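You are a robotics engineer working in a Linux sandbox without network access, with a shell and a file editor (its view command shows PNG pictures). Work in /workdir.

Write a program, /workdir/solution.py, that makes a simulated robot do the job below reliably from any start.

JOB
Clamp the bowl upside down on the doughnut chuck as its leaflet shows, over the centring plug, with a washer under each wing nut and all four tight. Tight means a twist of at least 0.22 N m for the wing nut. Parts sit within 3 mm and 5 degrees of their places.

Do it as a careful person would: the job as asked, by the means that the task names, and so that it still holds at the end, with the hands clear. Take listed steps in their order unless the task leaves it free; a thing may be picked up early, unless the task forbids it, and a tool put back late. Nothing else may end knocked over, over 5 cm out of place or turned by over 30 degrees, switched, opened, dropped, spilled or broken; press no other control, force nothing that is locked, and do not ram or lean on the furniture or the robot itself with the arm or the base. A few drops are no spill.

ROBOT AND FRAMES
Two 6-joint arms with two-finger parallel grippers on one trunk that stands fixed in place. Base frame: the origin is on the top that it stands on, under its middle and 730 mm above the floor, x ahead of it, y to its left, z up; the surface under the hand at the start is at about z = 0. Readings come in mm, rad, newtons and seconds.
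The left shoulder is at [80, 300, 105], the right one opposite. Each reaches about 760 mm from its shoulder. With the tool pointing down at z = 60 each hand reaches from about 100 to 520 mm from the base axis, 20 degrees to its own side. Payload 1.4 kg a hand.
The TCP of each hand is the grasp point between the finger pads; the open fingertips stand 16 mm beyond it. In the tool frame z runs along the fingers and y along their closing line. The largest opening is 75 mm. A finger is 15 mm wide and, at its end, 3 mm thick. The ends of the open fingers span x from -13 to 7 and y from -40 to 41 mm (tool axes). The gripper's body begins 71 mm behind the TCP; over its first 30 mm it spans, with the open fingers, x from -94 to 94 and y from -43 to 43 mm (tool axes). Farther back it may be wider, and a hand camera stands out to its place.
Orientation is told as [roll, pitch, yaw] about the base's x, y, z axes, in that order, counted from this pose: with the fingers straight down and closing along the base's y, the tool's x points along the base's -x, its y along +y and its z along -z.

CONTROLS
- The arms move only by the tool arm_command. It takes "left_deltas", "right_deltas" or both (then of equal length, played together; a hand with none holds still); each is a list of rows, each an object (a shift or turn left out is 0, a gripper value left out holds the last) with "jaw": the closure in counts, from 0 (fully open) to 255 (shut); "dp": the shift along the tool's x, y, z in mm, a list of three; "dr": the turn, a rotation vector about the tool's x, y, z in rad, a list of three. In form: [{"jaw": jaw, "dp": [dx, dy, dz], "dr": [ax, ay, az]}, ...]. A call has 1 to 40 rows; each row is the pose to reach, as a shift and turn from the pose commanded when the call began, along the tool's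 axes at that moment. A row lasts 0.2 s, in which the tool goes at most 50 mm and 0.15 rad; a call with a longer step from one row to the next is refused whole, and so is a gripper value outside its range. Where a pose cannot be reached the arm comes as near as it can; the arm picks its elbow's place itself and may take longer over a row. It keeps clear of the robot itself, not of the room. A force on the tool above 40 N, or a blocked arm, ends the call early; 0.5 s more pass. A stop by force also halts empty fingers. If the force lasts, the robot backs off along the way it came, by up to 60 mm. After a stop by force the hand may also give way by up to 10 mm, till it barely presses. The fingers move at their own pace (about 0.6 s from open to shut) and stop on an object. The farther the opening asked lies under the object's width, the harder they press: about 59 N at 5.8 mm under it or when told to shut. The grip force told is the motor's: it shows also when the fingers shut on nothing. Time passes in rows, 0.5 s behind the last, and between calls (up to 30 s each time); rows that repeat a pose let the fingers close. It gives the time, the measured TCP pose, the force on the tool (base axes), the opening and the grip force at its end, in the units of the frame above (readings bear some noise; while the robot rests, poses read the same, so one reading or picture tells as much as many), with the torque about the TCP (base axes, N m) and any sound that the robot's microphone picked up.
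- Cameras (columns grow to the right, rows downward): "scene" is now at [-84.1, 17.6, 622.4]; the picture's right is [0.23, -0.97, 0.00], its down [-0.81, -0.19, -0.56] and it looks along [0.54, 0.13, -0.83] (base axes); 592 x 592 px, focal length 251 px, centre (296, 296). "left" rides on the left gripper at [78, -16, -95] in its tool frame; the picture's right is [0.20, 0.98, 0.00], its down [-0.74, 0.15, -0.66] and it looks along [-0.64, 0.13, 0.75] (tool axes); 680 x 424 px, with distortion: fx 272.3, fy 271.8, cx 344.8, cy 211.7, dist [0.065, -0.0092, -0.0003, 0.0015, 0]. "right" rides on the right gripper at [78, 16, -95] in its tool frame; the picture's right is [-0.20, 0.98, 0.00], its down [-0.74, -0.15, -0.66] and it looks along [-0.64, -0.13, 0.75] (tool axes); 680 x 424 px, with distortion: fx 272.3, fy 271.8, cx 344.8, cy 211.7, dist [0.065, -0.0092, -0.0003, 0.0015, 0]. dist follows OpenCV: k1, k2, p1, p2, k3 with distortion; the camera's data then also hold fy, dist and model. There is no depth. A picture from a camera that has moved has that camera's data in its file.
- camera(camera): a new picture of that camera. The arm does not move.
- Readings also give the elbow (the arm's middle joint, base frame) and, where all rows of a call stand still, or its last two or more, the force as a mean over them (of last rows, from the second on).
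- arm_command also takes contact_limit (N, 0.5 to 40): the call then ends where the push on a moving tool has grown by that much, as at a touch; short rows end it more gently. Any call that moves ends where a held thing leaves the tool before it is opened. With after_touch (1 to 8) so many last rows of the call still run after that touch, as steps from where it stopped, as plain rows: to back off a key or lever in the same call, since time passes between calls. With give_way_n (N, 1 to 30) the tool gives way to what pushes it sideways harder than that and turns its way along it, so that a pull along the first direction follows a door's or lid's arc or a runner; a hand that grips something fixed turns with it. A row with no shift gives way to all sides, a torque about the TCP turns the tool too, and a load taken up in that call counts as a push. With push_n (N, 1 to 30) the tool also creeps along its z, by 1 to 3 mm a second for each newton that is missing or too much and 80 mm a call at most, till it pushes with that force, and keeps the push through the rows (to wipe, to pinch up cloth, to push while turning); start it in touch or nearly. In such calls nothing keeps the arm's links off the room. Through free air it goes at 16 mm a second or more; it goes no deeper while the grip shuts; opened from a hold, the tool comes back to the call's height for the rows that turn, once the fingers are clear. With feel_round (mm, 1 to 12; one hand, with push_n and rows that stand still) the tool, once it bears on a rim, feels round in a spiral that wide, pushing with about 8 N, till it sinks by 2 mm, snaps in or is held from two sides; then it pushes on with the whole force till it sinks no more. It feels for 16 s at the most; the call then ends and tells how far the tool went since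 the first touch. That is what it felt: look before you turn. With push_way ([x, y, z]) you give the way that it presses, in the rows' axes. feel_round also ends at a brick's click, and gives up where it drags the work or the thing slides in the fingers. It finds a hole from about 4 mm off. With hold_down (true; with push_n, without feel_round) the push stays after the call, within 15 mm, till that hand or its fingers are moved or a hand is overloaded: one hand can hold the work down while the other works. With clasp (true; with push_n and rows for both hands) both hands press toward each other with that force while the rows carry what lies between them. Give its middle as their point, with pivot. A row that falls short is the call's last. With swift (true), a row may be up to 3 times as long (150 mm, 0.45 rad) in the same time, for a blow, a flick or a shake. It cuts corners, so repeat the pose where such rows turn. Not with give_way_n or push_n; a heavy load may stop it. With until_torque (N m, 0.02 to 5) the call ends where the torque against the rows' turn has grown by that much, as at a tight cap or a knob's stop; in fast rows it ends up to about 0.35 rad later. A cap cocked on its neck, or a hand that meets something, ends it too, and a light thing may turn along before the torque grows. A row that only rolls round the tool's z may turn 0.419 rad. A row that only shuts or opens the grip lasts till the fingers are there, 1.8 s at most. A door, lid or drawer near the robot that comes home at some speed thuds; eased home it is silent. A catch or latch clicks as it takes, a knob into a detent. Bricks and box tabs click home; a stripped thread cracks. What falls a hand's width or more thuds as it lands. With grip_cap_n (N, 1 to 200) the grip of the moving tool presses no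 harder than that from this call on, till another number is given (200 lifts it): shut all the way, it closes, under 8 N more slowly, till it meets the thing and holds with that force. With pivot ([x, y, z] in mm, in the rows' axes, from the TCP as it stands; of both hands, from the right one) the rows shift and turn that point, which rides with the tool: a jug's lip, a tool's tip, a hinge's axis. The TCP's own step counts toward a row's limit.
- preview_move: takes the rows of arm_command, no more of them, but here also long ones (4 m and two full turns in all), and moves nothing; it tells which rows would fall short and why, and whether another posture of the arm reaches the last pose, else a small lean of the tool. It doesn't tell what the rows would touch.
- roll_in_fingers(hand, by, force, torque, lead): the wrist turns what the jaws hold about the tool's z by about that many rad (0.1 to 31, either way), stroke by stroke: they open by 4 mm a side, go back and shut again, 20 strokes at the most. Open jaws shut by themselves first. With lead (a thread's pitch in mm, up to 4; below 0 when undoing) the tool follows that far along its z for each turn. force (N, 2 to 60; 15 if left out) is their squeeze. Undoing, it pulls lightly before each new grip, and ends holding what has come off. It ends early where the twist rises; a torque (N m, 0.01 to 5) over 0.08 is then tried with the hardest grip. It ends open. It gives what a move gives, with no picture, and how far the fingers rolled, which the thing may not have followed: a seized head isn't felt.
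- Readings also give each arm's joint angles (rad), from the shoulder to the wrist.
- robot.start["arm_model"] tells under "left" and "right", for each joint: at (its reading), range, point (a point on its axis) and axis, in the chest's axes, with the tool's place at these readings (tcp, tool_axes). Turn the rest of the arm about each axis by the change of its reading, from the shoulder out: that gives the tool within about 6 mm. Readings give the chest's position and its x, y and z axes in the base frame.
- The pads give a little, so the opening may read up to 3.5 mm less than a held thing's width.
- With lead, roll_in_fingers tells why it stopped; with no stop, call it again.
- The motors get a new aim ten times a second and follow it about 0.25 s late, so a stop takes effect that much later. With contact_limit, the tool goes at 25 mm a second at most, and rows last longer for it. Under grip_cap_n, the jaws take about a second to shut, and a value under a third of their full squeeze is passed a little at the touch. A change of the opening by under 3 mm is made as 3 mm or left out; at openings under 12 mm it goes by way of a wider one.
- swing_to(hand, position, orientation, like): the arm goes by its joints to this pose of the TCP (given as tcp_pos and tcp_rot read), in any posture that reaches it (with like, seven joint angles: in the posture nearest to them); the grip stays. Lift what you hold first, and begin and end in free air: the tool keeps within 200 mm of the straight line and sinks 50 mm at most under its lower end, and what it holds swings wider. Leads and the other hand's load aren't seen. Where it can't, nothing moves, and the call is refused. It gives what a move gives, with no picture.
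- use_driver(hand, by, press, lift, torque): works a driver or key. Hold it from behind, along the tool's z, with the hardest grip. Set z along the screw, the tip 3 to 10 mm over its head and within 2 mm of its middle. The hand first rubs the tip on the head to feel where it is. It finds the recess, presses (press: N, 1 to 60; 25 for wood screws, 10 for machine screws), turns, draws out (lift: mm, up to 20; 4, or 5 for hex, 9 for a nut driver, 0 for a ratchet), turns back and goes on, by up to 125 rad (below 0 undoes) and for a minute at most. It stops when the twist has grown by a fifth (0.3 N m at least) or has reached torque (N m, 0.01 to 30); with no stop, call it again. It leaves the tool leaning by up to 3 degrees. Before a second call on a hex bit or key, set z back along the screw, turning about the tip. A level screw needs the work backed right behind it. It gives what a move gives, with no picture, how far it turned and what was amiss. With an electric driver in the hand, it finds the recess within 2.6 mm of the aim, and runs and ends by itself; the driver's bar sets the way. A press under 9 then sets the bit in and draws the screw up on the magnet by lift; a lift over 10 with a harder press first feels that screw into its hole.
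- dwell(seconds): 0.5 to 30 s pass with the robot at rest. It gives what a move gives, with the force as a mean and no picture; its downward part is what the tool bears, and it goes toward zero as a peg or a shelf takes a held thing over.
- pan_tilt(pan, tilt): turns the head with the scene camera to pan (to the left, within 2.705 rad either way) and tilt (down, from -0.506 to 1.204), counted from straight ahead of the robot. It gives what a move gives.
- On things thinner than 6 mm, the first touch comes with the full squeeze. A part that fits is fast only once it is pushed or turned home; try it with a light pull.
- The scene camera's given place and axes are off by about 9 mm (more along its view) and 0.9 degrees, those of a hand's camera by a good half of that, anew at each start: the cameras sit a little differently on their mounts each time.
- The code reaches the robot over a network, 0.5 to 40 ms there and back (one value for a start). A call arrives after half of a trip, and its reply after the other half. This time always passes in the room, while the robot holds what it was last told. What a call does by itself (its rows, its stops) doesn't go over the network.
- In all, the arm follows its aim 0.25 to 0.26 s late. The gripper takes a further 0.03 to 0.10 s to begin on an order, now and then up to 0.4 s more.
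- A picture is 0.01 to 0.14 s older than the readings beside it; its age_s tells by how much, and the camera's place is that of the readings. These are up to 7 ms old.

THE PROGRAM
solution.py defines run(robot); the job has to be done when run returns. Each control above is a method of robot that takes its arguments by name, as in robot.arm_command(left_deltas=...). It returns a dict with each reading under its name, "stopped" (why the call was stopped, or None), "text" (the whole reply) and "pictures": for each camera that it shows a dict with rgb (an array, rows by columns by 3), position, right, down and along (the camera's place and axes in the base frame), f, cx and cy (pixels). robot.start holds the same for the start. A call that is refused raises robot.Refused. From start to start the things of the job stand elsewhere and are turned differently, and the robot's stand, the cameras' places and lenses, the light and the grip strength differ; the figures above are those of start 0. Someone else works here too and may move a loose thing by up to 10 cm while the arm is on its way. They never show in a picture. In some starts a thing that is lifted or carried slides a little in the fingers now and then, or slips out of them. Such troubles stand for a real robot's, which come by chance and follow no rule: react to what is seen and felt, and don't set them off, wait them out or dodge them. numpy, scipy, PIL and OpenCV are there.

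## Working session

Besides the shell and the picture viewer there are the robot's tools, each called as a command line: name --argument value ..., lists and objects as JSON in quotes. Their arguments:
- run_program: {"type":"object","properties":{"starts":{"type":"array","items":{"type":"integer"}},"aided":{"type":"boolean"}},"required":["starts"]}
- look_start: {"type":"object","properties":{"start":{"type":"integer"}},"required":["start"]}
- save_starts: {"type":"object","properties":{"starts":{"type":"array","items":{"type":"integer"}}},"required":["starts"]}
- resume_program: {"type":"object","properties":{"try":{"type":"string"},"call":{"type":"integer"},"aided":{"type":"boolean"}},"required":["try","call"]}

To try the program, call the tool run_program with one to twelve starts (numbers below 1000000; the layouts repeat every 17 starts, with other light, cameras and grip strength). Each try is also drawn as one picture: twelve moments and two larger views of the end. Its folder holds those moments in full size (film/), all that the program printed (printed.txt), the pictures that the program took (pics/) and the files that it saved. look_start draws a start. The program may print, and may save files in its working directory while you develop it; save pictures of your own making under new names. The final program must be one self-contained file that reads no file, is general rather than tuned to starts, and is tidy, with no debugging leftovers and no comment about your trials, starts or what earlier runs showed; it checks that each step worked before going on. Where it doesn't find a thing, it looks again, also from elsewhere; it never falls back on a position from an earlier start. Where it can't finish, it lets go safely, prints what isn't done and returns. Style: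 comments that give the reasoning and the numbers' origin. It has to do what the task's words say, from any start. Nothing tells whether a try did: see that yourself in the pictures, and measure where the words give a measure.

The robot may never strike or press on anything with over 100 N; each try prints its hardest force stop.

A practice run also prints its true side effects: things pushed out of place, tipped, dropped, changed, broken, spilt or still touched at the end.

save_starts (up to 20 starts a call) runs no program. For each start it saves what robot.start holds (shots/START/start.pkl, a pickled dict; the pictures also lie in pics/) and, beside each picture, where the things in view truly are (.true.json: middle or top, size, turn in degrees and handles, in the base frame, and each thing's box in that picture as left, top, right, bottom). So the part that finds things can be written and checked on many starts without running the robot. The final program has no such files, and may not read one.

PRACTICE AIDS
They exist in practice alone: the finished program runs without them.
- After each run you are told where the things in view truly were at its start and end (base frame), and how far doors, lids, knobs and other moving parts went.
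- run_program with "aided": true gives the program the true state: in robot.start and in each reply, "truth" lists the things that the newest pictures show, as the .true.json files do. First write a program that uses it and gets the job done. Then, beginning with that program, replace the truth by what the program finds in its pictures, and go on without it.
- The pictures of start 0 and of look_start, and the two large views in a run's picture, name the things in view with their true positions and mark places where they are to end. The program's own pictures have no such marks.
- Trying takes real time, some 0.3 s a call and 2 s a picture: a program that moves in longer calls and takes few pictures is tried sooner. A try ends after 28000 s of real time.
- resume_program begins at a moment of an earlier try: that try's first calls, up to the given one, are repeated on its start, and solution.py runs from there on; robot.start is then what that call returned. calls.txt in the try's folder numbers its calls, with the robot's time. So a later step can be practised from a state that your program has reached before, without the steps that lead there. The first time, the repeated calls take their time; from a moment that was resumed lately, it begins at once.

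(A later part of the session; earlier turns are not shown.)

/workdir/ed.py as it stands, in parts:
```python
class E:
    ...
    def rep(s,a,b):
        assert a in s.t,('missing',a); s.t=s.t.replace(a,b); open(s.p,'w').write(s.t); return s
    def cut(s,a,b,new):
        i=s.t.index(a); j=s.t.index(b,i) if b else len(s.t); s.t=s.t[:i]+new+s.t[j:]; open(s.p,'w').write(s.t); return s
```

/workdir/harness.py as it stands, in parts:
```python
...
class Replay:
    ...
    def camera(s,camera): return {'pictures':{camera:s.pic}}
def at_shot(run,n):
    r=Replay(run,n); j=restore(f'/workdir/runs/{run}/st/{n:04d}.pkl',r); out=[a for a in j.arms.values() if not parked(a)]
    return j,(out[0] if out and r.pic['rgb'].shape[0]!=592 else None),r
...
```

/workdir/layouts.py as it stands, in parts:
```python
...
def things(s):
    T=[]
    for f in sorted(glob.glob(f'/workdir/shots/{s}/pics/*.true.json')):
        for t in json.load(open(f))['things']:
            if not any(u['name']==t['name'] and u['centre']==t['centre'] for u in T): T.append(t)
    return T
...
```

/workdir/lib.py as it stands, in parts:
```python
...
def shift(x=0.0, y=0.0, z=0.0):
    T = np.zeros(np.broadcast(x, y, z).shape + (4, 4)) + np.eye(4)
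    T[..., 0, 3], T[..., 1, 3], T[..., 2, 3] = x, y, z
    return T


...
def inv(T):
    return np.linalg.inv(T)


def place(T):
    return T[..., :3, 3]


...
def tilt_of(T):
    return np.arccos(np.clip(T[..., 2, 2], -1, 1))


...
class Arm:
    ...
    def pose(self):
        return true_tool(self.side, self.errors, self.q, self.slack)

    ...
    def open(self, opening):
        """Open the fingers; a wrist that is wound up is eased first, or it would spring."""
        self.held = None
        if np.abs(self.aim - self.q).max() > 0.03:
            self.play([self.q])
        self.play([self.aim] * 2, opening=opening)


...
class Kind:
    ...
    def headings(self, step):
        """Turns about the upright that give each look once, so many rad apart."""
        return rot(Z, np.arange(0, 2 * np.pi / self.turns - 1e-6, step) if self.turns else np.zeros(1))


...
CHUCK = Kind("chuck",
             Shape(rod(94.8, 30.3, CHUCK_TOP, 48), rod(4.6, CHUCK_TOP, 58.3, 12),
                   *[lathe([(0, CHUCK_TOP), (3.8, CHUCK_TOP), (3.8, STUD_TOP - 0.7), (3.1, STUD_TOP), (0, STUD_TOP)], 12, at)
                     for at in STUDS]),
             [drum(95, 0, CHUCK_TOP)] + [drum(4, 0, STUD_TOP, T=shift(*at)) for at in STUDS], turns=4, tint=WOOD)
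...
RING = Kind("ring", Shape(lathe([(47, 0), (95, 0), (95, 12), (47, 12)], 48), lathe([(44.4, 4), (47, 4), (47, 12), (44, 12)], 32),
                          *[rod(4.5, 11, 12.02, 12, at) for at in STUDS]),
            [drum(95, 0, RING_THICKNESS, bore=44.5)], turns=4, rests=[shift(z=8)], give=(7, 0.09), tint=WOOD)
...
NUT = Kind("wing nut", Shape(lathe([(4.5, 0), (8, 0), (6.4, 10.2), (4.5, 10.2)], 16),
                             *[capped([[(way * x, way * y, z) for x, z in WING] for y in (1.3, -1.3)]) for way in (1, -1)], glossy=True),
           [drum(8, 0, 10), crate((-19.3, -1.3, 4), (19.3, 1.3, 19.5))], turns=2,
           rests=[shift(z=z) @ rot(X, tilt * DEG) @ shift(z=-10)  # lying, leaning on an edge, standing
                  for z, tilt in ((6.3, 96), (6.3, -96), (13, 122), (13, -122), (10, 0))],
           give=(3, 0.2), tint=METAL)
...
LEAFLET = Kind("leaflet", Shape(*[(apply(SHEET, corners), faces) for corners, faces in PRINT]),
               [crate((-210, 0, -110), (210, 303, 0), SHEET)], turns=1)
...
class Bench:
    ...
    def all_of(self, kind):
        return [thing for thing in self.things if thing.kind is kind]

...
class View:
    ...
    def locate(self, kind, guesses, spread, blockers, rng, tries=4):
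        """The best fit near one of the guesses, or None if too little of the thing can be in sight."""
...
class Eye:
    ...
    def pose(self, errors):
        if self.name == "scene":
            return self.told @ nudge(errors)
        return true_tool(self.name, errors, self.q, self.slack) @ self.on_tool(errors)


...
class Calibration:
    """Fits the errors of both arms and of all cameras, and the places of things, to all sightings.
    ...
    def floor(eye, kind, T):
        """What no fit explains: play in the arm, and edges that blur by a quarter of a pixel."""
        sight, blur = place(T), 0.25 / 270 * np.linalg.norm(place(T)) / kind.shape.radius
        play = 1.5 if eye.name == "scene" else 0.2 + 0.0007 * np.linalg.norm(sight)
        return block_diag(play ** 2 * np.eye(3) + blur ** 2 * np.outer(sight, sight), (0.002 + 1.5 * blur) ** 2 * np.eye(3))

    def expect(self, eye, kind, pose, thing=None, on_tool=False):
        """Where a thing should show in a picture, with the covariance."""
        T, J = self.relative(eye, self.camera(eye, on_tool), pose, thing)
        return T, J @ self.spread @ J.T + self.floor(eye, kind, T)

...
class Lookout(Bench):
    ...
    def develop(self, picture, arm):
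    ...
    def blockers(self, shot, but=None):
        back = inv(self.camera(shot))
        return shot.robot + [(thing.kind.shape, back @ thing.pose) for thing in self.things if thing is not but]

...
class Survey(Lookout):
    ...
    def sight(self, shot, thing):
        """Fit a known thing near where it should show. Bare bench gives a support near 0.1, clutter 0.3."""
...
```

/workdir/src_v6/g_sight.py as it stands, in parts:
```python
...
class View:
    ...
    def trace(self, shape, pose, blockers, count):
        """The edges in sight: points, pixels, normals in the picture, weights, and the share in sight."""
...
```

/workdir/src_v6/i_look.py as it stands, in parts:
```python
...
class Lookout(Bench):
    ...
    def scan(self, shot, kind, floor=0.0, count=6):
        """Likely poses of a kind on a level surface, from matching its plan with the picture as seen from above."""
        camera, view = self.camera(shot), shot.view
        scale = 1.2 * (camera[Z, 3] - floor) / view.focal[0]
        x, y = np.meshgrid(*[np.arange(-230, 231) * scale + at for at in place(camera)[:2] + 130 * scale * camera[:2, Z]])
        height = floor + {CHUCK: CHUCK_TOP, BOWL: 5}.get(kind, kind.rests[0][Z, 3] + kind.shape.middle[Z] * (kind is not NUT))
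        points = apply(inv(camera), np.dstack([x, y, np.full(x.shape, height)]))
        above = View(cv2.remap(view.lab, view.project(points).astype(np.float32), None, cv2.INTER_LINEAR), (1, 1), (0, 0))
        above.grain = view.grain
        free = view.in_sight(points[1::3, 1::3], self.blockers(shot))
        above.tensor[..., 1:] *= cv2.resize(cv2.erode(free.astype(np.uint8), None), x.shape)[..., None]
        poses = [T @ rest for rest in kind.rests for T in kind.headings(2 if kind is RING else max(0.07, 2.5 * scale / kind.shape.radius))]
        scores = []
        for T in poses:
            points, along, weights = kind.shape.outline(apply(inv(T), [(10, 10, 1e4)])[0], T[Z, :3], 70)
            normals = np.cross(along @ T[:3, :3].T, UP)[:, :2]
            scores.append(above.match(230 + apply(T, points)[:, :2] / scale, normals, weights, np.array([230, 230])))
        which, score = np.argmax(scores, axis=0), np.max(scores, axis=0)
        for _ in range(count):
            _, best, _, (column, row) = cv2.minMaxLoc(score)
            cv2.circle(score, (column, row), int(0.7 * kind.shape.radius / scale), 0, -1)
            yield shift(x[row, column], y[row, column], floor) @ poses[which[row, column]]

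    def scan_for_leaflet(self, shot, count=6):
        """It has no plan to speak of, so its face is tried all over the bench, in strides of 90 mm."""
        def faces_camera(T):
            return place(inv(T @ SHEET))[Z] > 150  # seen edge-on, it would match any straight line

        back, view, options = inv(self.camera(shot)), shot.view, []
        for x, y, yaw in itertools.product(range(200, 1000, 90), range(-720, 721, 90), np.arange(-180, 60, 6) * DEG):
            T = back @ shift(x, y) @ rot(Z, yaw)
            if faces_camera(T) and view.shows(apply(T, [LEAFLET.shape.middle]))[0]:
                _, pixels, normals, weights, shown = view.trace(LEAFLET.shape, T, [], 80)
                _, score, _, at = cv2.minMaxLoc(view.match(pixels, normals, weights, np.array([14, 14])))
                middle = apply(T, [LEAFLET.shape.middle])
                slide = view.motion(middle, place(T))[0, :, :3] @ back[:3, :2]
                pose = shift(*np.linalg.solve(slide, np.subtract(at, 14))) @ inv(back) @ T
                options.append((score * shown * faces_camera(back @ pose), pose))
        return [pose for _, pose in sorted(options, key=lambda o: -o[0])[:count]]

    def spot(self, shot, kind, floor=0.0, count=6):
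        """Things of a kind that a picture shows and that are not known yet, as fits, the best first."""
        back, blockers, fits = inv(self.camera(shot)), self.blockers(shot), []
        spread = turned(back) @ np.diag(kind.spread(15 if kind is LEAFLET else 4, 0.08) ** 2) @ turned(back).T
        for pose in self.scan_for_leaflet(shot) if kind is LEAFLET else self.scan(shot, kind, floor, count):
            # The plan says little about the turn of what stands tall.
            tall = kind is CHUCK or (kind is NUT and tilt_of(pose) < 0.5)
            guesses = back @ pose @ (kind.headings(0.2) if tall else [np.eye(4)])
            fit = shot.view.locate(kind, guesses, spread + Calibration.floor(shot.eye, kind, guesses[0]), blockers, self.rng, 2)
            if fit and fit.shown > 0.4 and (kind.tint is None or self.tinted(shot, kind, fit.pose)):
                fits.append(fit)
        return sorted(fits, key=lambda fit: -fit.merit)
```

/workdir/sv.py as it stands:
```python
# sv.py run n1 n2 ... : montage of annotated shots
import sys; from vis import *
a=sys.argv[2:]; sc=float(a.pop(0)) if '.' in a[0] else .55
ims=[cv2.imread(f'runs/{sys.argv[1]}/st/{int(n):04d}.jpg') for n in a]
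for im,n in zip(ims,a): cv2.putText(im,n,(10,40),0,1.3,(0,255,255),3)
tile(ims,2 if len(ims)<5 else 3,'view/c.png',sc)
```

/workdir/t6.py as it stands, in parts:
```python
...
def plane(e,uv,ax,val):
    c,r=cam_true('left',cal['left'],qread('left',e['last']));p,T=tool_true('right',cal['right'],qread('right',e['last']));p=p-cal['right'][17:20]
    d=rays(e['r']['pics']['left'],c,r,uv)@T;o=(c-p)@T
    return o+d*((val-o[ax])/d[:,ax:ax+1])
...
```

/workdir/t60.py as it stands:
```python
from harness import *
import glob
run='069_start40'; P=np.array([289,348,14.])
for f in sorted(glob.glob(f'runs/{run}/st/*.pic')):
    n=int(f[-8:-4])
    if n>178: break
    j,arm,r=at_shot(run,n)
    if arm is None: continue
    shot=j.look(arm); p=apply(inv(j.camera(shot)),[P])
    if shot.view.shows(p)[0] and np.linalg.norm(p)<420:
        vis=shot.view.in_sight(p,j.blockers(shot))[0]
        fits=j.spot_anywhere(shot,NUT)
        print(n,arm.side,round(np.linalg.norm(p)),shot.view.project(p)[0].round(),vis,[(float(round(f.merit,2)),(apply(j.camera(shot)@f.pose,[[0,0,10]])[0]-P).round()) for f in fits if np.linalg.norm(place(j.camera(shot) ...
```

```bash
cd /workdir; cat > e4.py <<'E'
from ed import E
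E('src/i_look.py').rep('''        """Likely poses of a kind on a level surface, from matching its plan with the picture as seen from above."""''','''        """Likely places of a kind on a level surface, each as a list of poses, from matching its plan as seen from above."""''').cut('''        which, score = np.argmax(scores, axis=0)''','''    def scan_for_leaflet''','''        score = functools.reduce(np.maximum, scores).copy()
        for _ in range(count):
            column, row = cv2.minMaxLoc(score)[3]
            cv2.circle(score, (column, row), int(0.7 * kind.shape.radius / scale), 0, -1)
            # Seen aslant, a nut is little like its plan, so the next best poses nearby are offered too.
            near = np.hypot(x - x[row, column], y - y[row, column]) < (9 * scale if kind is NUT else 0.1)
            around = np.array([plane[near] for plane in scores])
            best = np.argsort(-around.max(axis=1))[:16 if kind is NUT else 1]
            at = around[best].argmax(axis=1)
            yield shift(x[near][at], y[near][at], floor) @ np.array(poses)[best]

''').rep('''        return [pose for _, pose in sorted(options''','''        return [pose[None] for _, pose in sorted(options''').cut('''        for pose in self.scan_for_leaflet(shot) if''','''            if fit and fit.shown > 0.4''','''        for poses in self.scan_for_leaflet(shot) if kind is LEAFLET else self.scan(shot, kind, floor, count):
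            # The plan says little about the turn of what stands tall.
            if kind is CHUCK or (kind is NUT and tilt_of(poses[0]) < 0.5):
                poses = np.r_[poses[0] @ kind.headings(0.2), poses[1:]]
            fit = shot.view.locate(kind, back @ poses, spread + Calibration.floor(shot.eye, kind, back @ poses[0]), blockers, self.rng,
                                   4 if kind is NUT else 2)
''')
E
python3 e4.py; python3 build.py; time python3 t60.py | cut -c1-100; cat ed.py
```

```text
8 left 302 [616.  74.] True [(0.48, array([-4., -0.,  4.]))]
18 left 263 [243.  78.] True [(0.24, array([-25.,  13.,  -2.])), (0.17, array([-12.,  11.,  -7.])), 
39 left 252 [428. 225.] False []
41 left 253 [401. 136.] True [(0.5, array([-1.,  3.,  6.])), (0.24, array([ 8., 13., -7.])), (0.23, 
43 left 215 [391.  82.] True [(0.54, array([-1.,  2.,  5.])), (0.53, array([ 1.,  1., -1.])), (0.26,
45 left 253 [589. 202.] True [(0.56, array([-0.,  3., -2.])), (0.53, array([-0., -3.,  4.])), (0.5, 
47 left 305 [438. 188.] True [(0.45, array([-0.,  4., -7.])), (0.37, array([-5., -3., -0.]))]
55 left 274 [493. 186.] True [(0.5, array([ 1.,  3., -8.])), (0.5, array([ 1.,  3., -7.])), (0.5, ar
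57 left 287 [406. 368.] False []
63 left 374 [515. 319.] False []
73 left 209 [642.   9.] True [(0.49, array([-19.,  14.,  -2.])), (0.25, array([-2., 15., -1.]))]
75 left 311 [224. 274.] False []
89 left 298 [572. 173.] True [(0.57, array([0., 1., 1.])), (0.54, array([ 0.,  1., -1.])), (0.51, ar
108 left 403 [158. 389.] False []
116 left 253 [413. 166.] True [(0.47, array([ 1.,  2., -1.])), (0.47, array([ 1.,  2., -1.])), (0.43
136 left 299 [311. 199.] True [(0.31, array([-5., 15., -4.])), (0.29, array([-1.,  0.,  5.])), (0.28
168 left 316 [401.  99.] True [(0.47, array([ 0.,  1., -1.])), (0.47, array([ 0.,  1., -1.])), (0.37
174 left 369 [663. 269.] True [(0.82, array([-2.,  1., -3.])), (0.81, array([-2.,  2., -2.])), (0.8,
176 left 194 [379.  60.] True [(0.59, array([-0.,  1.,  1.])), (0.57, array([0., 1., 0.])), (0.23, a
178 left 196 [430. 105.] False [(0.27, array([-4., 12.,  2.])), (0.24, array([-3.,  9.,  6.])), (0.2
class E:
    def __init__(s,p): s.p='/workdir/'+p; s.t=open(s.p).read()
    def rep(s,a,b):
        assert a in s.t,('missing',a); s.t=s.t.replace(a,b); open(s.p,'w').write(s.t); return s
    def cut(s,a,b,new):
        i=s.t.index(a); j=s.t.index(b,i) if b else len(s.t); s.t=s.t[:i]+new+s.t[j:]; open(s.p,'w').write(s.t); return s
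real	2m47.141s
user	2m55.590s
sys	0m1.995s
```

run_program --starts '[44,46]' --aided false

```text
start 44: the program ran to its end; ended at 2465 s after 1282 calls; force stops 0; side effects: none; picture: runs/070_start44/film.png
truly, at the start (base frame, mm): centring plug middle [153.0, -88.0, 13.0], turned -59.0 degrees; turned bowl middle [311.0, -406.0, 28.0], turned 10.0 degrees; plywood clamp ring middle [561.0, 319.0, 16.0], turned 178.0 degrees; steel washer middle [269.0, 390.0, 19.0], turned -97.0 degrees; steel washer middle [263.0, 335.0, 19.0], turned -97.0 degrees; steel washer middle [256.0, 279.0, 19.0], turned -97.0 degrees; steel washer middle [250.0, 223.0, 19.0], turned -97.0 degrees; wing nut middle [233.0, 458.0, 6.0], turned -46.0 degrees; wing nut middle [283.0, 461.0, 6.0], turned 114.0 degrees; wing nut middle [172.0, 224.0, 6.0], turned -38.0 degrees; wing nut middle [530.0, 135.0, 6.0], turned 174.0 degrees; chuck leaflet middle [575.0, -366.0, 133.0], turned -79.0 degrees; long peg board middle [283.0, 304.0, 11.0], turned -97.0 degrees; turned spindle middle [413.0, -700.0, 21.0], turned -90.0 degrees; acorn finial middle [267.0, -686.0, 13.0], turned -90.0 degrees
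truly, at the end (base frame, mm): turned bowl middle [356.0, -135.0, 76.0], turned 54.0 degrees; plywood clamp ring middle [355.0, -135.0, 86.0], turned 90.0 degrees; steel washer middle [412.0, -79.0, 93.0], turned 150.0 degrees; steel washer middle [299.0, -78.0, 93.0], turned 60.0 degrees; steel washer middle [411.0, -192.0, 93.0], turned -121.0 degrees; steel washer middle [298.0, -191.0, 92.0], turned 89.0 degrees; wing nut middle [412.0, -78.0, 105.0], turned 55.0 degrees; wing nut middle [298.0, -78.0, 104.0], turned -16.0 degrees; wing nut middle [298.0, -192.0, 104.0], turned -143.0 degrees; wing nut middle [412.0, -192.0, 104.0], turned -98.0 degrees; long peg board middle [283.0, 304.0, 11.0], turned -97.0 degrees
106 seated plug [ 0.4  -0.3  47.53] tilt 0.4 None
125 seated bowl [ 0.79 -1.27 48.28] tilt 0.3 None
158 seated ring [ 0.68 -0.05 79.67] tilt 2.1 None
179 seated washer [56.05 56.49 90.1 ] tilt 0.2 None
203 seated washer [-57.12  56.23  89.84] tilt 0.4 None
235 lose washer [ 411.25 -193.47   92.56]
235 lose washer [ 411.25 -193.47   92.56]
235 SETBACK the washer is not in its place
336 SETBACK no washer to be found
343 seated washer [-56.61 -57.06  91.62] tilt 3.2 None
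373 seated washer [ 56.74 -56.7   92.24] tilt 0.4 None
558 SETBACK the fingers closed to 0 mm on the wing nut
586 lose wing nut [287.89  40.1    6.22]
586 SETBACK the wing nut is not where it was
596 lose wing nut [298.49 -79.86 106.39]
1282 FINISHED robot 2465s cpu 485s

start 46: the program ran to its end; ended at 1926 s after 997 calls; force stops 0; side effects: none; picture: runs/070_start46/film.png
truly, at the start (base frame, mm): centring plug middle [256.0, -329.0, 13.0], turned -101.0 degrees; turned bowl middle [418.0, -280.0, 28.0], turned -83.0 degrees; plywood clamp ring middle [506.0, 214.0, 22.0], turned -126.0 degrees; steel washer middle [271.0, 364.0, 19.0], turned -86.0 degrees; steel washer middle [275.0, 308.0, 19.0], turned -86.0 degrees; steel washer middle [279.0, 253.0, 19.0], turned -86.0 degrees; wing nut middle [160.0, 138.0, 6.0], turned -58.0 degrees; wing nut middle [336.0, 301.0, 13.0], turned 45.0 degrees; wing nut middle [159.0, 18.0, 6.0], turned 4.0 degrees; ring rest middle [484.0, 243.0, 8.0], turned -59.0 degrees; long peg board middle [297.0, 338.0, 11.0], turned -86.0 degrees; chuck leaflet middle [621.0, -247.0, 133.0], turned -89.0 degrees; turned spindle middle [413.0, -700.0, 21.0], turned -90.0 degrees; acorn finial middle [267.0, -686.0, 13.0], turned -90.0 degrees
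truly, at the end (base frame, mm): turned bowl middle [355.0, -136.0, 76.0], turned -8.0 degrees; plywood clamp ring middle [355.0, -136.0, 86.0], turned -180.0 degrees; steel washer middle [411.0, -79.0, 93.0], turned 151.0 degrees; steel washer middle [298.0, -192.0, 93.0], turned 149.0 degrees; steel washer middle [298.0, -79.0, 92.0], turned -166.0 degrees; steel washer middle [411.0, -192.0, 93.0], turned -135.0 degrees; wing nut middle [298.0, -78.0, 104.0], turned 147.0 degrees; wing nut middle [298.0, -192.0, 104.0], turned -94.0 degrees; wing nut middle [412.0, -192.0, 105.0], turned 96.0 degrees; wing nut middle [412.0, -78.0, 104.0], turned -157.0 degrees; long peg board middle [295.0, 338.0, 11.0], turned -86.0 degrees
104 seated plug [-0.18 -0.47 47.27] tilt 0.1 None
127 seated bowl [-1.23 -0.01 48.25] tilt 0.1 None
164 seated ring [ 0.29  0.02 79.53] tilt 1.4 None
184 seated washer [56.04 57.68 91.79] tilt 1.4 None
210 seated washer [-57.54  56.05  92.86] tilt 0.7 None
231 seated washer [-56.78 -57.24  93.38] tilt 0.1 None
249 seated washer [ 55.6  -56.17  91.3 ] tilt 1.5 None
812 SETBACK the fingers have slipped off the wing nut
997 FINISHED robot 1926s cpu 314s
```

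```bash
cd /workdir; awk '($1>=203 && $1<=250) || ($1>=330 && $1<=345)' runs/070_start44/log.txt | cut -c1-190; echo; awk '($1>=535 && $1<=600)' runs/070_start44/log.txt | cut -c1-150 | grep -v ' look [lr]'
```

```text
203 look right peg b 0.72 ring  0.64 bowl 0.52 ring 0.83 washe 0.85 washe 0.88 | miss
203 seated washer [-57.12  56.23  89.84] tilt 0.4 None
203 MARK next 8 after fitting washer 2 robot 539s cpu 2s
203 plan right washer [255.33 272.    29.17] lean 40 w 22.9 -> None
205 look right peg b 0.50 ring  0.69 washe 0.66 | miss
208 settle 0.87 in 2
211 settle 0.04 in 2
212 shut 22.7 47.6 [253.33 272.88  29.45] lean 41
215 look right ring  0.62 bowl 0.69 leafl 0.46 ring 0.61 | miss
215 in hand [-0.2   0.13  0.09] [-0.06  0.3   0.08] vs truth None
218 settle 0.23 in 2
219 lower to 98.5 stays 1.9 [ 1.13  0.86 -1.65 -0.02]
220 rub (0.2, 0.7) [-1.51 -2.33 -8.36]
221 lower to 96.0 stays 1.2 [ 0.24 -0.13  0.16  0.15]
224 look right ring  0.55 bowl 0.73 leafl 0.47 | miss
224 close look washer [ 411.25 -193.47   91.56]
226 look right bowl 0.54 ring 0.82 | miss washe
226 close look washer [ 411.25 -193.47   91.56]
228 look right chuck 0.52 leafl 0.46 ring 0.77 washe 0.74 | miss washe
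228 close look washer [ 411.25 -193.47   91.56]
230 look right bowl 0.46 ring 0.73 washe 0.69 | miss washe
230 close look washer [ 411.25 -193.47   91.56]
235 look left bowl 0.53 leafl 0.51 ring 0.60 | miss washe
235 lose washer [ 411.25 -193.47   92.56]
235 lose washer [ 411.25 -193.47   92.56]
235 SETBACK the washer is not in its place
237 close look washer [ 411.33 -193.52   95.65]
242 look right bowl 0.54 leafl 0.52 ring 0.82 washe 0.77 | miss washe
242 close look washer [ 411.33 -193.52   95.65]
244 look right leafl 0.58 ring 0.46 | miss washe
244 close look washer [ 411.33 -193.52   95.65]
246 look right leafl 0.64 | miss washe
246 close look washer [ 411.33 -193.52   95.65]
248 look right leafl 0.48 ring 0.56 washe 0.70 washe 0.80 | miss
248 close look peg board [284.71 303.19   0.41]
331 look right | miss wing 
331 search washer
336 look left leafl 0.56 | miss wing 
336 SETBACK no washer to be found
338 close look washer [ 411.31 -193.43   95.5 ]
341 look right ring 0.80 washe 0.59 washe 0.90 | miss wing 
341 close look washer [ 411.87 -193.43   91.88]
343 look right ring  0.63 ring 0.70 bowl 0.62 washe 0.65 washe 0.73 | miss wing 
343 seated washer [-56.61 -57.06  91.62] tilt 3.2 None
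343 MARK next 9 after fitting washer 3 robot 834s cpu 29s
343 plan left washer [269.05 386.11  31.37] lean 25 w 22.9 -> None

544 spin 2 2 None right lean 18 z 94.8 -> 93.8 94.0 yaw 60 72 seen 1 None
544 plan right wing nut [166.82 214.59  16.15] lean 36 w 37.8 -> ('[191.83  58.94  25.78] lean 35', 'tilt 24')
550 settle 0.49 in 1
551   > ["right hand out of reach, approached as far as the arm can: row 2 (row 2: the arm would meet the robot's body; short by 3.0 mm and 0.0 rad)"]
553 shut 0.0 46.5 [166.04 212.32  22.87] lean 37
555 close look wing nut [178.15 230.63   7.1 ]
558 SETBACK the fingers closed to 0 mm on the wing nut
560 plan left wing nut [289.85 461.71  16.55] lean 2 w 37.8 -> ('[285.41  37.35  16.82] lean 3', 'tilt 96')
563 settle 0.78 in 0
565 shut 37.6 22.9 [290.91 459.46  16.06] lean 2
569 in hand [0.18 0.61 0.32] [-2.55  0.92  3.72] vs truth None
574 close look wing nut [296.64  45.15   7.38]
577 plan right wing nut [276.46  34.15  15.37] lean 45 w 37.8 -> ('[133.37  78.05  26.18] lean 35', 'tilt 16')
579 close look wing nut [296.75  44.62   7.18]
582 close look wing nut [296.75  44.62   7.18]
584 close look wing nut [296.75  44.62   7.18]
586 lose wing nut [287.89  40.1    6.22]
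586 SETBACK the wing nut is not where it was
588 close look wing nut [298.49 -79.85  96.39]
590 close look wing nut [298.49 -79.85  96.39]
592 close look wing nut [298.49 -79.85  96.39]
594 close look wing nut [298.49 -79.85  96.39]
596 lose wing nut [298.49 -79.86 106.39]
596 find wing nut
596 search wing nut
598 search wing nut
600 search wing nut
```

```bash
cd /workdir; for s in 44 46; do echo == $s; grep -E ' drive| spin|MARK next 1[0-3]' runs/070_start$s/log.txt | cut -c1-100; done
```

```text
== 44
373 MARK next 10 after fitting washer 4 robot 882s cpu 3s
446 spin 3 10 None right lean 18 z 100.3 -> 93.7 94.5 yaw 60 72 seen 1 None
457 spin 3 2 None right lean 17 z 94.9 -> 92.6 93.5 yaw 60 99 seen 1 None
533 spin 2 11 None right lean 18 z 100.4 -> 95.0 94.6 yaw 60 56 seen 1 None
544 spin 2 2 None right lean 18 z 94.8 -> 93.8 94.0 yaw 60 72 seen 1 None
687 spin 0 10 None right lean 18 z 99.9 -> 95.4 95.7 yaw 70 64 seen 1 None
698 spin 0 3 None right lean 17 z 95.7 -> 94.6 94.4 yaw 70 71 seen 1 None
786 spin 1 10 None right lean 17 z 99.8 -> 95.4 96.2 yaw 50 56 seen 1 None
799 spin 1 4 None right lean 18 z 96.2 -> 95.1 94.6 yaw 50 66 seen 1 None
806 spin 1 1 None right lean 17 z 94.6 -> 94.4 94.1 yaw 50 63 seen 1 None
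806 MARK next 11 after fitting the wing nuts robot 1858s cpu 139s
832 drive 0 180 False z 94.2 yaw -110 seen 1 None
856 drive 2 180 False z 93.7 yaw -104 seen 1 None
882 drive 1 180 False z 93.5 yaw -116 seen 1 None
900 drive 3 120 False z 94.2 yaw -16 seen 1 None
926 drive 0 180 False z 93.8 yaw 68 seen 1 None
967 drive 2 162 True z 93.2 yaw 100 seen 1 None
993 drive 1 180 False z 92.9 yaw 66 seen 1 None
1007 drive 3 75 False z 94.1 yaw -91 seen 0 None
1028 drive 0 23 True z 93.9 yaw 51 seen 1 None
1045 drive 2 19 True z 93.1 yaw 89 seen 1 None
1057 drive 1 43 True z 93.0 yaw 26 seen 1 None
1074 drive 3 105 False z 93.9 yaw 159 seen 1 None
1090 drive 0 15 True z 93.8 yaw 42 seen 1 None
1105 drive 2 11 True z 93.1 yaw 85 seen 1 None
1117 drive 1 -1 True z 93.0 yaw 26 seen 1 None
1144 drive 3 59 True z 94.0 yaw 101 seen 1 None
1167 drive 0 39 True z 93.7 yaw 8 seen 1 None
1181 drive 2 7 True z 93.2 yaw 83 seen 1 None
1192 drive 1 -1 True z 93.2 yaw 36 seen 1 None
1214 drive 3 39 True z 93.7 yaw 62 seen 1 None
1236 drive 0 27 True z 93.7 yaw -19 seen 1 None
1251 drive 2 7 True z 93.1 yaw 82 seen 1 None
1264 drive 1 7 True z 93.0 yaw 36 seen 1 None
1281 drive 3 19 True z 93.5 yaw 46 seen 1 None
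1281 MARK next 12 after tightening the wing nuts robot 2461s cpu 79s
1282 MARK next 13 after taking the hands away robot 2465s cpu 0s
== 46
249 MARK next 10 after fitting washer 4 robot 649s cpu 2s
326 spin 3 10 None right lean 17 z 99.7 -> 93.8 94.3 yaw 60 50 seen 1 None
333 spin 3 1 None right lean 18 z 94.3 -> 93.5 93.6 yaw 60 67 seen 1 None
407 spin 2 11 None right lean 17 z 100.3 -> 94.9 94.2 yaw 60 54 seen 1 None
488 spin 0 11 None right lean 17 z 100.4 -> 95.5 95.3 yaw 70 78 seen 1 None
497 spin 0 2 None right lean 18 z 95.3 -> 95.0 94.9 yaw 70 78 seen 1 None
506 spin 0 2 None right lean 17 z 94.9 -> 94.3 94.1 yaw 70 129 seen 1 None
594 spin 1 10 None right lean 18 z 100.1 -> 95.0 94.7 yaw 50 70 seen 1 None
603 spin 1 2 None right lean 17 z 94.7 -> 93.4 94.6 yaw 50 77 seen 1 None
610 spin 1 1 None right lean 18 z 94.6 -> 93.1 93.4 yaw 50 60 seen 1 None
610 MARK next 11 after fitting the wing nuts robot 1456s cpu 63s
642 drive 0 167 True z 93.4 yaw -34 seen 1 None
665 drive 2 55 True z 94.2 yaw 6 seen 1 None
692 drive 1 162 True z 92.9 yaw -95 seen 1 None
709 drive 3 90 False z 93.7 yaw -25 seen 1 None
723 drive 0 7 True z 93.2 yaw -34 seen 1 None
744 drive 2 35 True z 94.2 yaw -23 seen 1 None
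758 drive 1 7 True z 93.1 yaw -95 seen 1 None
779 drive 3 60 False z 93.6 yaw -89 seen 0 None
793 drive 0 7 True z 93.4 yaw -44 seen 1 None
849 drive 2 120 False z 94.0 yaw 154 seen 1 None
864 drive 1 11 True z 93.2 yaw -105 seen 1 None
889 drive 3 51 True z 93.9 yaw -138 seen 1 None
901 drive 0 -1 True z 93.6 yaw -45 seen 1 None
926 drive 2 76 True z 93.9 yaw 93 seen 1 None
938 drive 1 -1 True z 93.2 yaw -104 seen 1 None
957 drive 3 27 True z 94.1 yaw -163 seen 1 None
969 drive 0 -1 True z 93.6 yaw -45 seen 1 None
983 drive 2 7 True z 94.1 yaw 85 seen 1 None
996 drive 1 3 True z 93.6 yaw -105 seen 1 None
996 MARK next 12 after tightening the wing nuts robot 1921s cpu 39s
997 MARK next 13 after taking the hands away robot 1926s cpu 0s
```

```bash
cd /workdir; cat > t66.py <<'E'
import sys,re
run,a,b=sys.argv[1],int(sys.argv[2]),int(sys.argv[3]); out=''
for l in open(f'runs/{run}/log.txt'):
    w=l.split()
    if not w or not w[0].isdigit() or not a<=int(w[0])<=b or len(w)<2: continue
    if w[1]=='reach': out+=f'{w[2][0]} t{w[4]} l{w[6]}:'
    if w[1]=='shut': out+=f' [w{w[2]}]'
    if w[1]=='turn' and float(w[2])>0: out+=f' {w[2]}:{100*float(w[4]):.0f}/{100*float(w[5]):.0f}'
    if w[1] in('drive','SETBACK'): print(out,'=>',' '.join(w[:10])); out=''
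E
python3 t66.py 070_start44 1008 1282; python3 t66.py 070_start46 724 997; python3 sv.py 070_start44 .5 224 226 228 230 242 248 341 343 244
```

```text
r t7 l2.5: [w13.8] 4:29/38 4:42/43 4:41/50 4:49/57 4:49/55 4:49/53 4:54/57 => 1028 drive 0 23 True z 93.9 yaw 51 seen
r t7 l10.0: [w13.8] 4:34/35 4:34/37 4:53/53 4:52/56 4:50/67 4:53/66 => 1045 drive 2 19 True z 93.1 yaw 89 seen
r t7 l10.0: [w13.3] 4:19/21 8:20/25 16:19/28 20:103/102 => 1057 drive 1 43 True z 93.0 yaw 26 seen
r t19 l17.5: [w13.9] 4:11/7 8:10/6 16:10/5 20:11/7 20:16/14 20:17/17 17:20/28 => 1074 drive 3 105 False z 93.9 yaw 159 seen
r t7 l2.5: [w14.1] 4:32/34 4:44/45 4:43/50 4:46/61 4:52/64 => 1090 drive 0 15 True z 93.8 yaw 42 seen
r t7 l10.0: [w13.8] 4:29/32 4:32/34 4:50/57 4:59/68 => 1105 drive 2 11 True z 93.1 yaw 85 seen
r t7 l2.5: [w14.2] 4:108/98 => 1117 drive 1 -1 True z 93.0 yaw 26 seen
l t19 l50.5: [w13.1] 4:24/46 4:17/37 8:32/40 4:20/42 4:20/47 4:29/43 4:32/47 4:27/50 4:30/52 4:26/60 4:37/59 4:33/55 4:36/50 4:35/66 4:52/57 => 1144 drive 3 59 True z 94.0 yaw 101 seen
r t7 l2.5: [w13.1] 4:26/38 4:40/40 4:40/48 4:40/48 4:41/57 4:43/54 4:50/52 4:46/59 4:46/63 4:48/64 4:63/61 => 1167 drive 0 39 True z 93.7 yaw 8 seen
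r t7 l10.0: [w13.4] 4:31/34 4:35/34 4:58/63 => 1181 drive 2 7 True z 93.2 yaw 83 seen
r t7 l2.5: [w13.4] 4:74/74 => 1192 drive 1 -1 True z 93.2 yaw 36 seen
r t7 l17.5: [w13.8] 4:34/33 4:28/34 4:33/34 4:34/41 4:34/52 4:52/50 4:43/56 4:42/49 4:50/59 4:46/57 4:60/61 => 1214 drive 3 39 True z 93.7 yaw 62 seen
l t7 l40.0: [w13.8] 4:29/39 4:57/51 4:48/53 4:50/53 4:53/52 4:56/55 4:59/55 4:60/62 => 1236 drive 0 27 True z 93.7 yaw -19 seen
r t7 l10.0: [w13.1] 4:31/38 4:36/45 4:63/76 => 1251 drive 2 7 True z 93.1 yaw 82 seen
r t7 l2.5: [w13.8] 4:29/42 4:42/48 4:107/97 => 1264 drive 1 7 True z 93.0 yaw 36 seen
r t7 l25.0: [w14.1] 4:21/33 4:38/49 4:44/51 4:53/54 4:47/62 4:53/61 => 1281 drive 3 19 True z 93.5 yaw 46 seen
r t7 l10.0: [w13.7] 4:27/37 4:25/33 4:37/47 4:42/56 4:43/61 4:47/59 4:44/63 4:50/66 4:47/64 4:56/66 => 744 drive 2 35 True z 94.2 yaw -23 seen
r t19 l2.5: [w13.7] 4:29/34 4:28/35 4:78/60 => 758 drive 1 7 True z 93.1 yaw -95 seen
l t7 l50.5: [w12.9] 4:15/22 8:17/28 16:28/38 4:24/38 4:27/38 4:21/42 4:26/44 4:19/45 8:24/53 4:20/55 => 779 drive 3 60 False z 93.6 yaw -89 seen
r t19 l2.5: [w13.7] 4:28/26 8:115/101 => 793 drive 0 7 True z 93.4 yaw -44 seen
r t7 l17.5: [w13.7] 4:24/28 4:22/32 4:30/35 3:23/44 [w37.0] 4:24/31 4:15/22 8:-16/-0 16:-5/8 => 812 SETBACK the fingers have slipped off the wing nut
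r t19 l17.5: [w13.3] 4:8/49 8:14/49 16:17/42 20:23/55 4:29/53 4:20/55 4:24/58 4:28/58 4:26/56 4:24/61 4:28/66 4:38/67 4:31/69 4:39/70 4:32/74 4:33/74 4:30/72 4:30/72 4:28/62 4:32/74 4:34/72 4:37/76 => 849 drive 2 120 False z 94.0 yaw 154 seen
r t19 l2.5: [w13.7] 4:35/66 4:31/66 4:40/72 4:93/112 => 864 drive 1 11 True z 93.2 yaw -105 seen
r t19 l17.5: [w13.7] 4:27/59 4:25/59 4:23/55 4:21/57 4:40/67 4:37/66 4:44/73 4:46/72 4:40/81 4:50/72 4:44/80 4:45/80 4:49/86 4:56/84 => 889 drive 3 51 True z 93.9 yaw -138 seen
r t19 l2.5: [w14.8] 4:106/120 => 901 drive 0 -1 True z 93.6 yaw -45 seen
r t19 l17.5: [w13.3] 4:34/64 4:27/70 4:24/65 3:17/60 [w20.0] 4:35/83 4:37/88 4:44/90 4:44/89 4:49/95 4:43/99 4:50/96 4:49/102 4:54/104 => 926 drive 2 76 True z 93.9 yaw 93 seen
r t19 l2.5: [w14.1] 4:80/95 => 938 drive 1 -1 True z 93.2 yaw -104 seen
r t19 l25.0: [w13.7] 4:33/63 4:44/71 4:40/73 4:42/76 4:41/80 4:49/80 4:49/78 4:56/80 => 957 drive 3 27 True z 94.1 yaw -163 seen
r t19 l2.5: [w14.8] 4:105/122 => 969 drive 0 -1 True z 93.6 yaw -45 seen
r t7 l17.5: [w13.7] 4:41/82 4:49/91 4:51/95 => 983 drive 2 7 True z 94.1 yaw 85 seen
r t19 l2.5: [w14.1] 4:50/72 4:95/112 => 996 drive 1 3 True z 93.6 yaw -105 seen
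```

View /workdir/view/c.png

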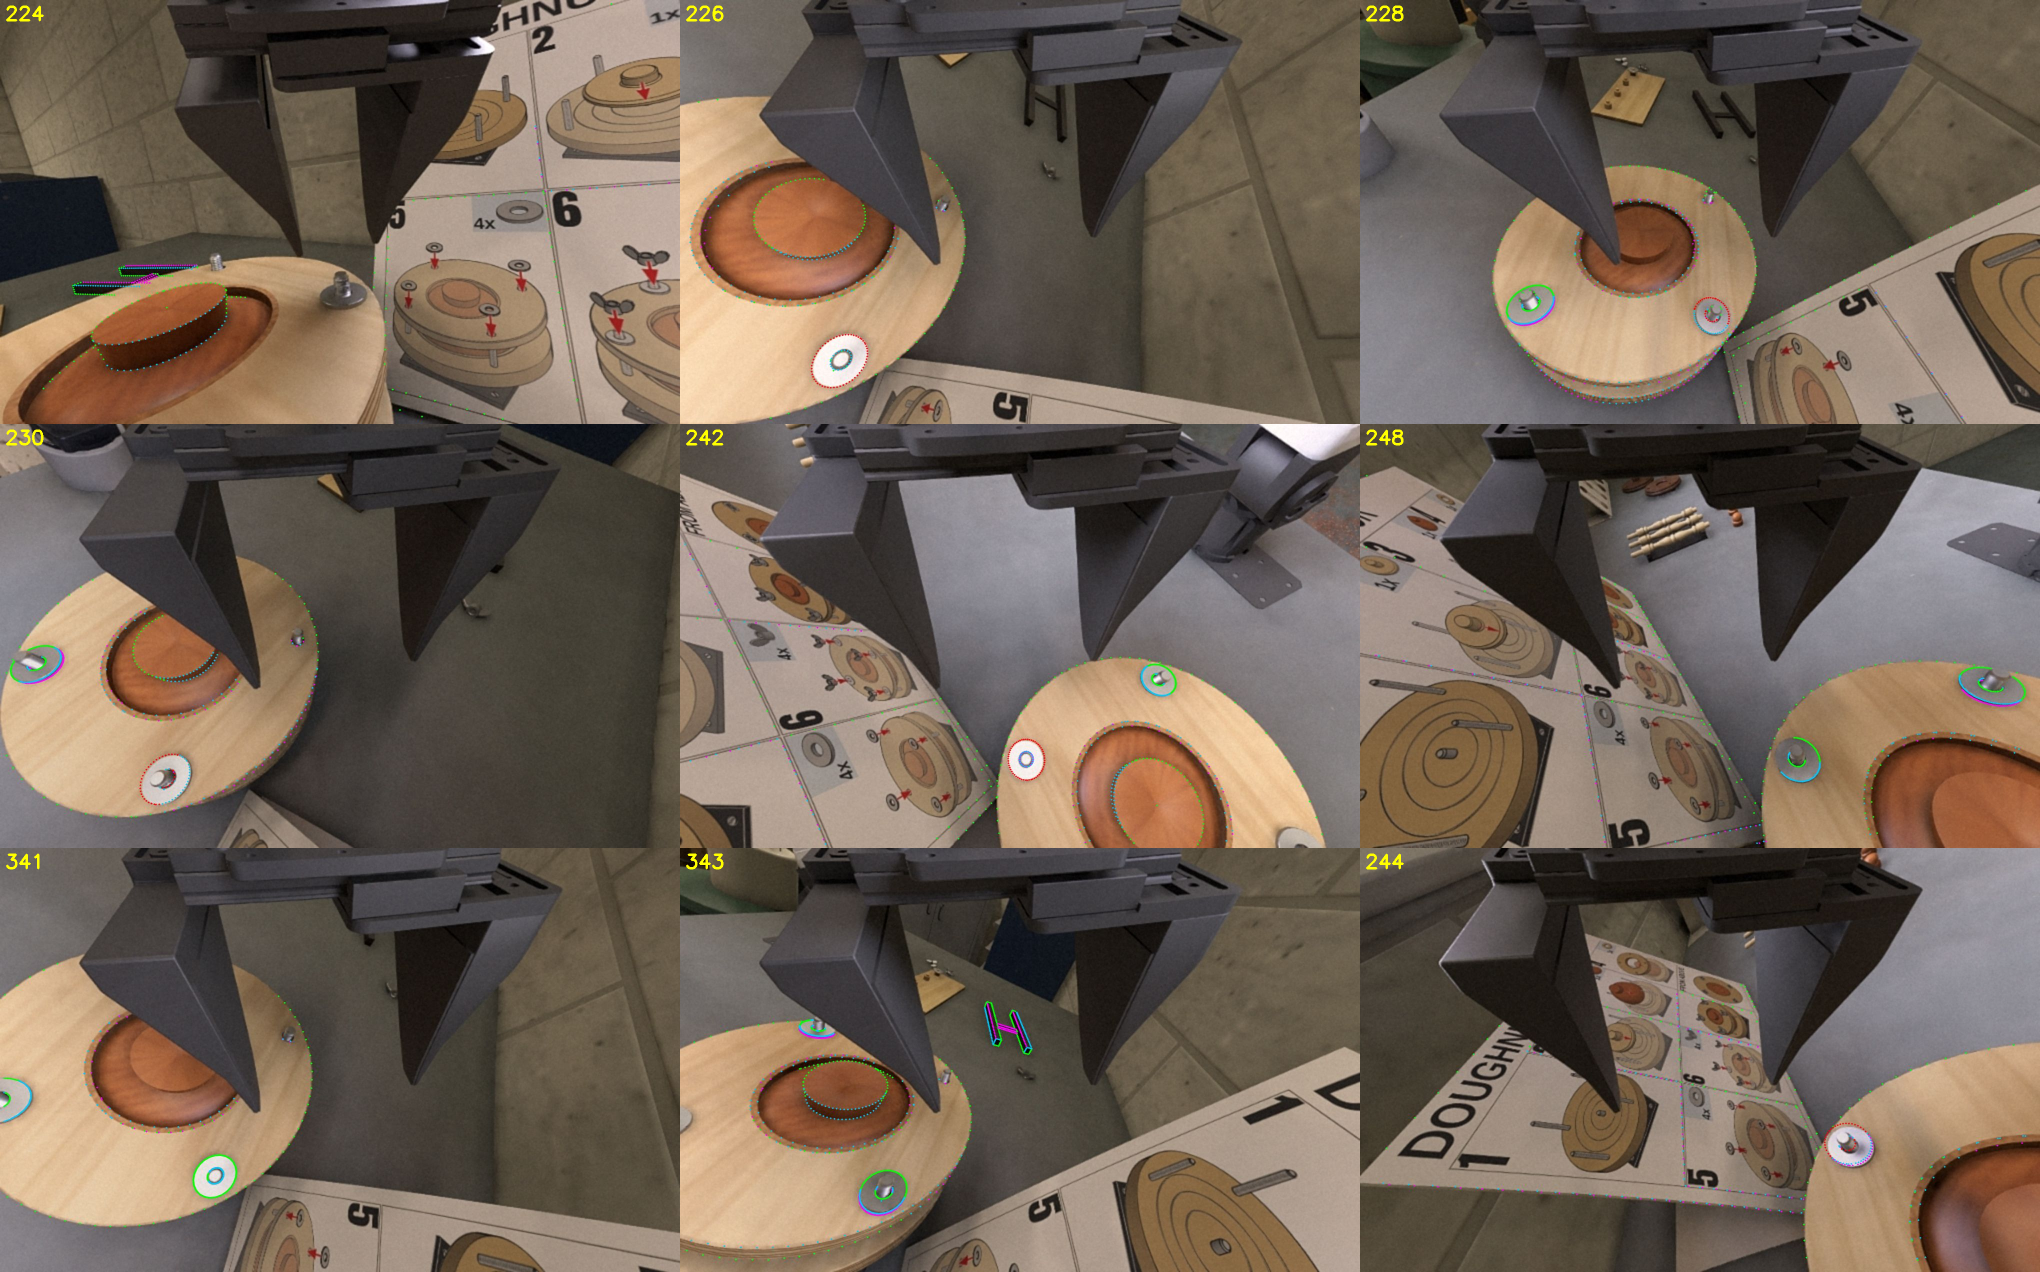

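```bash
cd /workdir; grep -h ' > ' runs/069*/log.txt runs/070*/log.txt | cut -c1-140; cat > t67.py <<'E'
from harness import *
run='070_start44'
for n in (226,230,242,244):
    j,arm,r=at_shot(run,n); shot=j.develop(r.pic,arm); t=j.things[-1]; ring=j.all_of(RING)[0]
    for u in sorted(j.things,key=lambda thing:(thing.kind.small,-len(thing.sights))):
        if not u.kind.small: j.sight(shot,u)
    bl=j.blockers(shot,t); guess,spread=j.calibration.expect(shot.eye,t.kind,t.pose,t)
    print(n,t.kind.name,place(t.pose).round(1),'in ring frame',place(inv(ring.pose)@t.pose).round(1),np.sqrt(np.diag(spread)).round(2),'shown',shot.view.trace(t.kind.shape,guess,bl,60)[-1])
    for b in (bl,shot.robot):
        f=shot.view.locate(t.kind,[guess],spread,b,j.rng,4); print('  ',f and (round(f.support,2),round(f.shown,2),round(f.merit,2),place(j.camera(shot)@f.pose).round(1)))
E
python3 t67.py; grep -n "merit" src/g_sight.py | head -3; sed -n '/^class Fit/,/^class View/p' src/g_sight.py; sed -n '/def hides/,/^$/p' src/b_shapes.py
```

```text
905   > ['stopped in row 1 (right hand): the held thing left the tool; the commanded pose is now the measured one'] [0.002, -0.6, 0.0, 1.3, 
139   > ["left hand out of reach, approached as far as the arm can: row 1 (row 1: the arm can't take that pose from this posture; short by 0
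551   > ["right hand out of reach, approached as far as the arm can: row 2 (row 2: the arm would meet the robot's body; short by 3.0 mm and 
811   > ['stopped in row 2 (right hand): the held thing left the tool; the commanded pose is now the measured one'] [-0.019, -0.6, 0.0, 1.3,
226 washer [ 411.2 -193.5   91.6] in ring frame [-56.9 -57.2   9.2] [2.77 2.56 3.52 0.04 0.04 0.03] shown 0.7833333333333333
   None
   (np.float64(0.88), np.float64(1.0), np.float64(0.88), array([ 411.5, -193.1,   89.9]))
230 washer [ 411.2 -193.5   91.6] in ring frame [-56.9 -57.1   9.4] [2.6  2.64 3.74 0.04 0.04 0.03] shown 0.6166666666666667
   None
   (np.float64(0.82), np.float64(1.0), np.float64(0.82), array([ 411.1, -193.9,   88.6]))
242 washer [ 411.3 -193.5   95.7] in ring frame [-56.9 -57.2  13.7] [3.08 3.53 4.93 0.06 0.05 0.03] shown 1.0
   None
   (np.float64(0.91), np.float64(1.0), np.float64(0.91), array([ 412. , -193.4,   89.7]))
244 washer [ 411.3 -193.5   95.7] in ring frame [-56.9 -57.1  13.9] [3.83 3.54 4.13 0.04 0.05 0.05] shown 0.8620689655172413
   None
   (np.float64(0.83), np.float64(1.0), np.float64(0.83), array([ 411.6, -194.3,   90. ]))
10:    def merit(self):
100:        merit = ((here > before) & (here >= after)) * np.sqrt(here) * np.exp(-(steps / reach) ** 2)
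101:        best = np.arange(len(pixels)), merit.argmax(1)
class Fit(collections.namedtuple("Fit", "pose support shown slope miss")):
    """support: the share of the outline in sight that lies on edges; shown: the share in sight;
    slope and miss: the least-squares equations that the edges give for a step from this pose."""

    @property
    def merit(self):
        return self.support * min(1, 0.45 + self.shown)


class View:
    def hides(self, eye, points):
        """Which points lie more than 1.5 mm behind this shape, seen from eye."""
        rays = points - eye
        hidden = np.zeros(len(points), bool)
        near = np.flatnonzero(np.linalg.norm(np.cross(unit(rays), self.middle - eye), axis=1) < self.radius)
        if near.size:
            front = self.facing(eye)
            a, b, c = (self.triangles[front] - eye).swapaxes(0, 1)
            inside = np.logical_and.reduce([rays[near] @ np.cross(u, v).T < 0 for u, v in ((a, b), (b, c), (c, a))])
            i, j = np.nonzero(inside)
            i, normals = near[i], self.normals[front][j]
            share = (normals * a[j]).sum(1) / (normals * rays[i]).sum(1)
            hidden[i[(1 - share) * np.linalg.norm(rays[i], axis=1) > 1.5]] = True
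        return hidden
```

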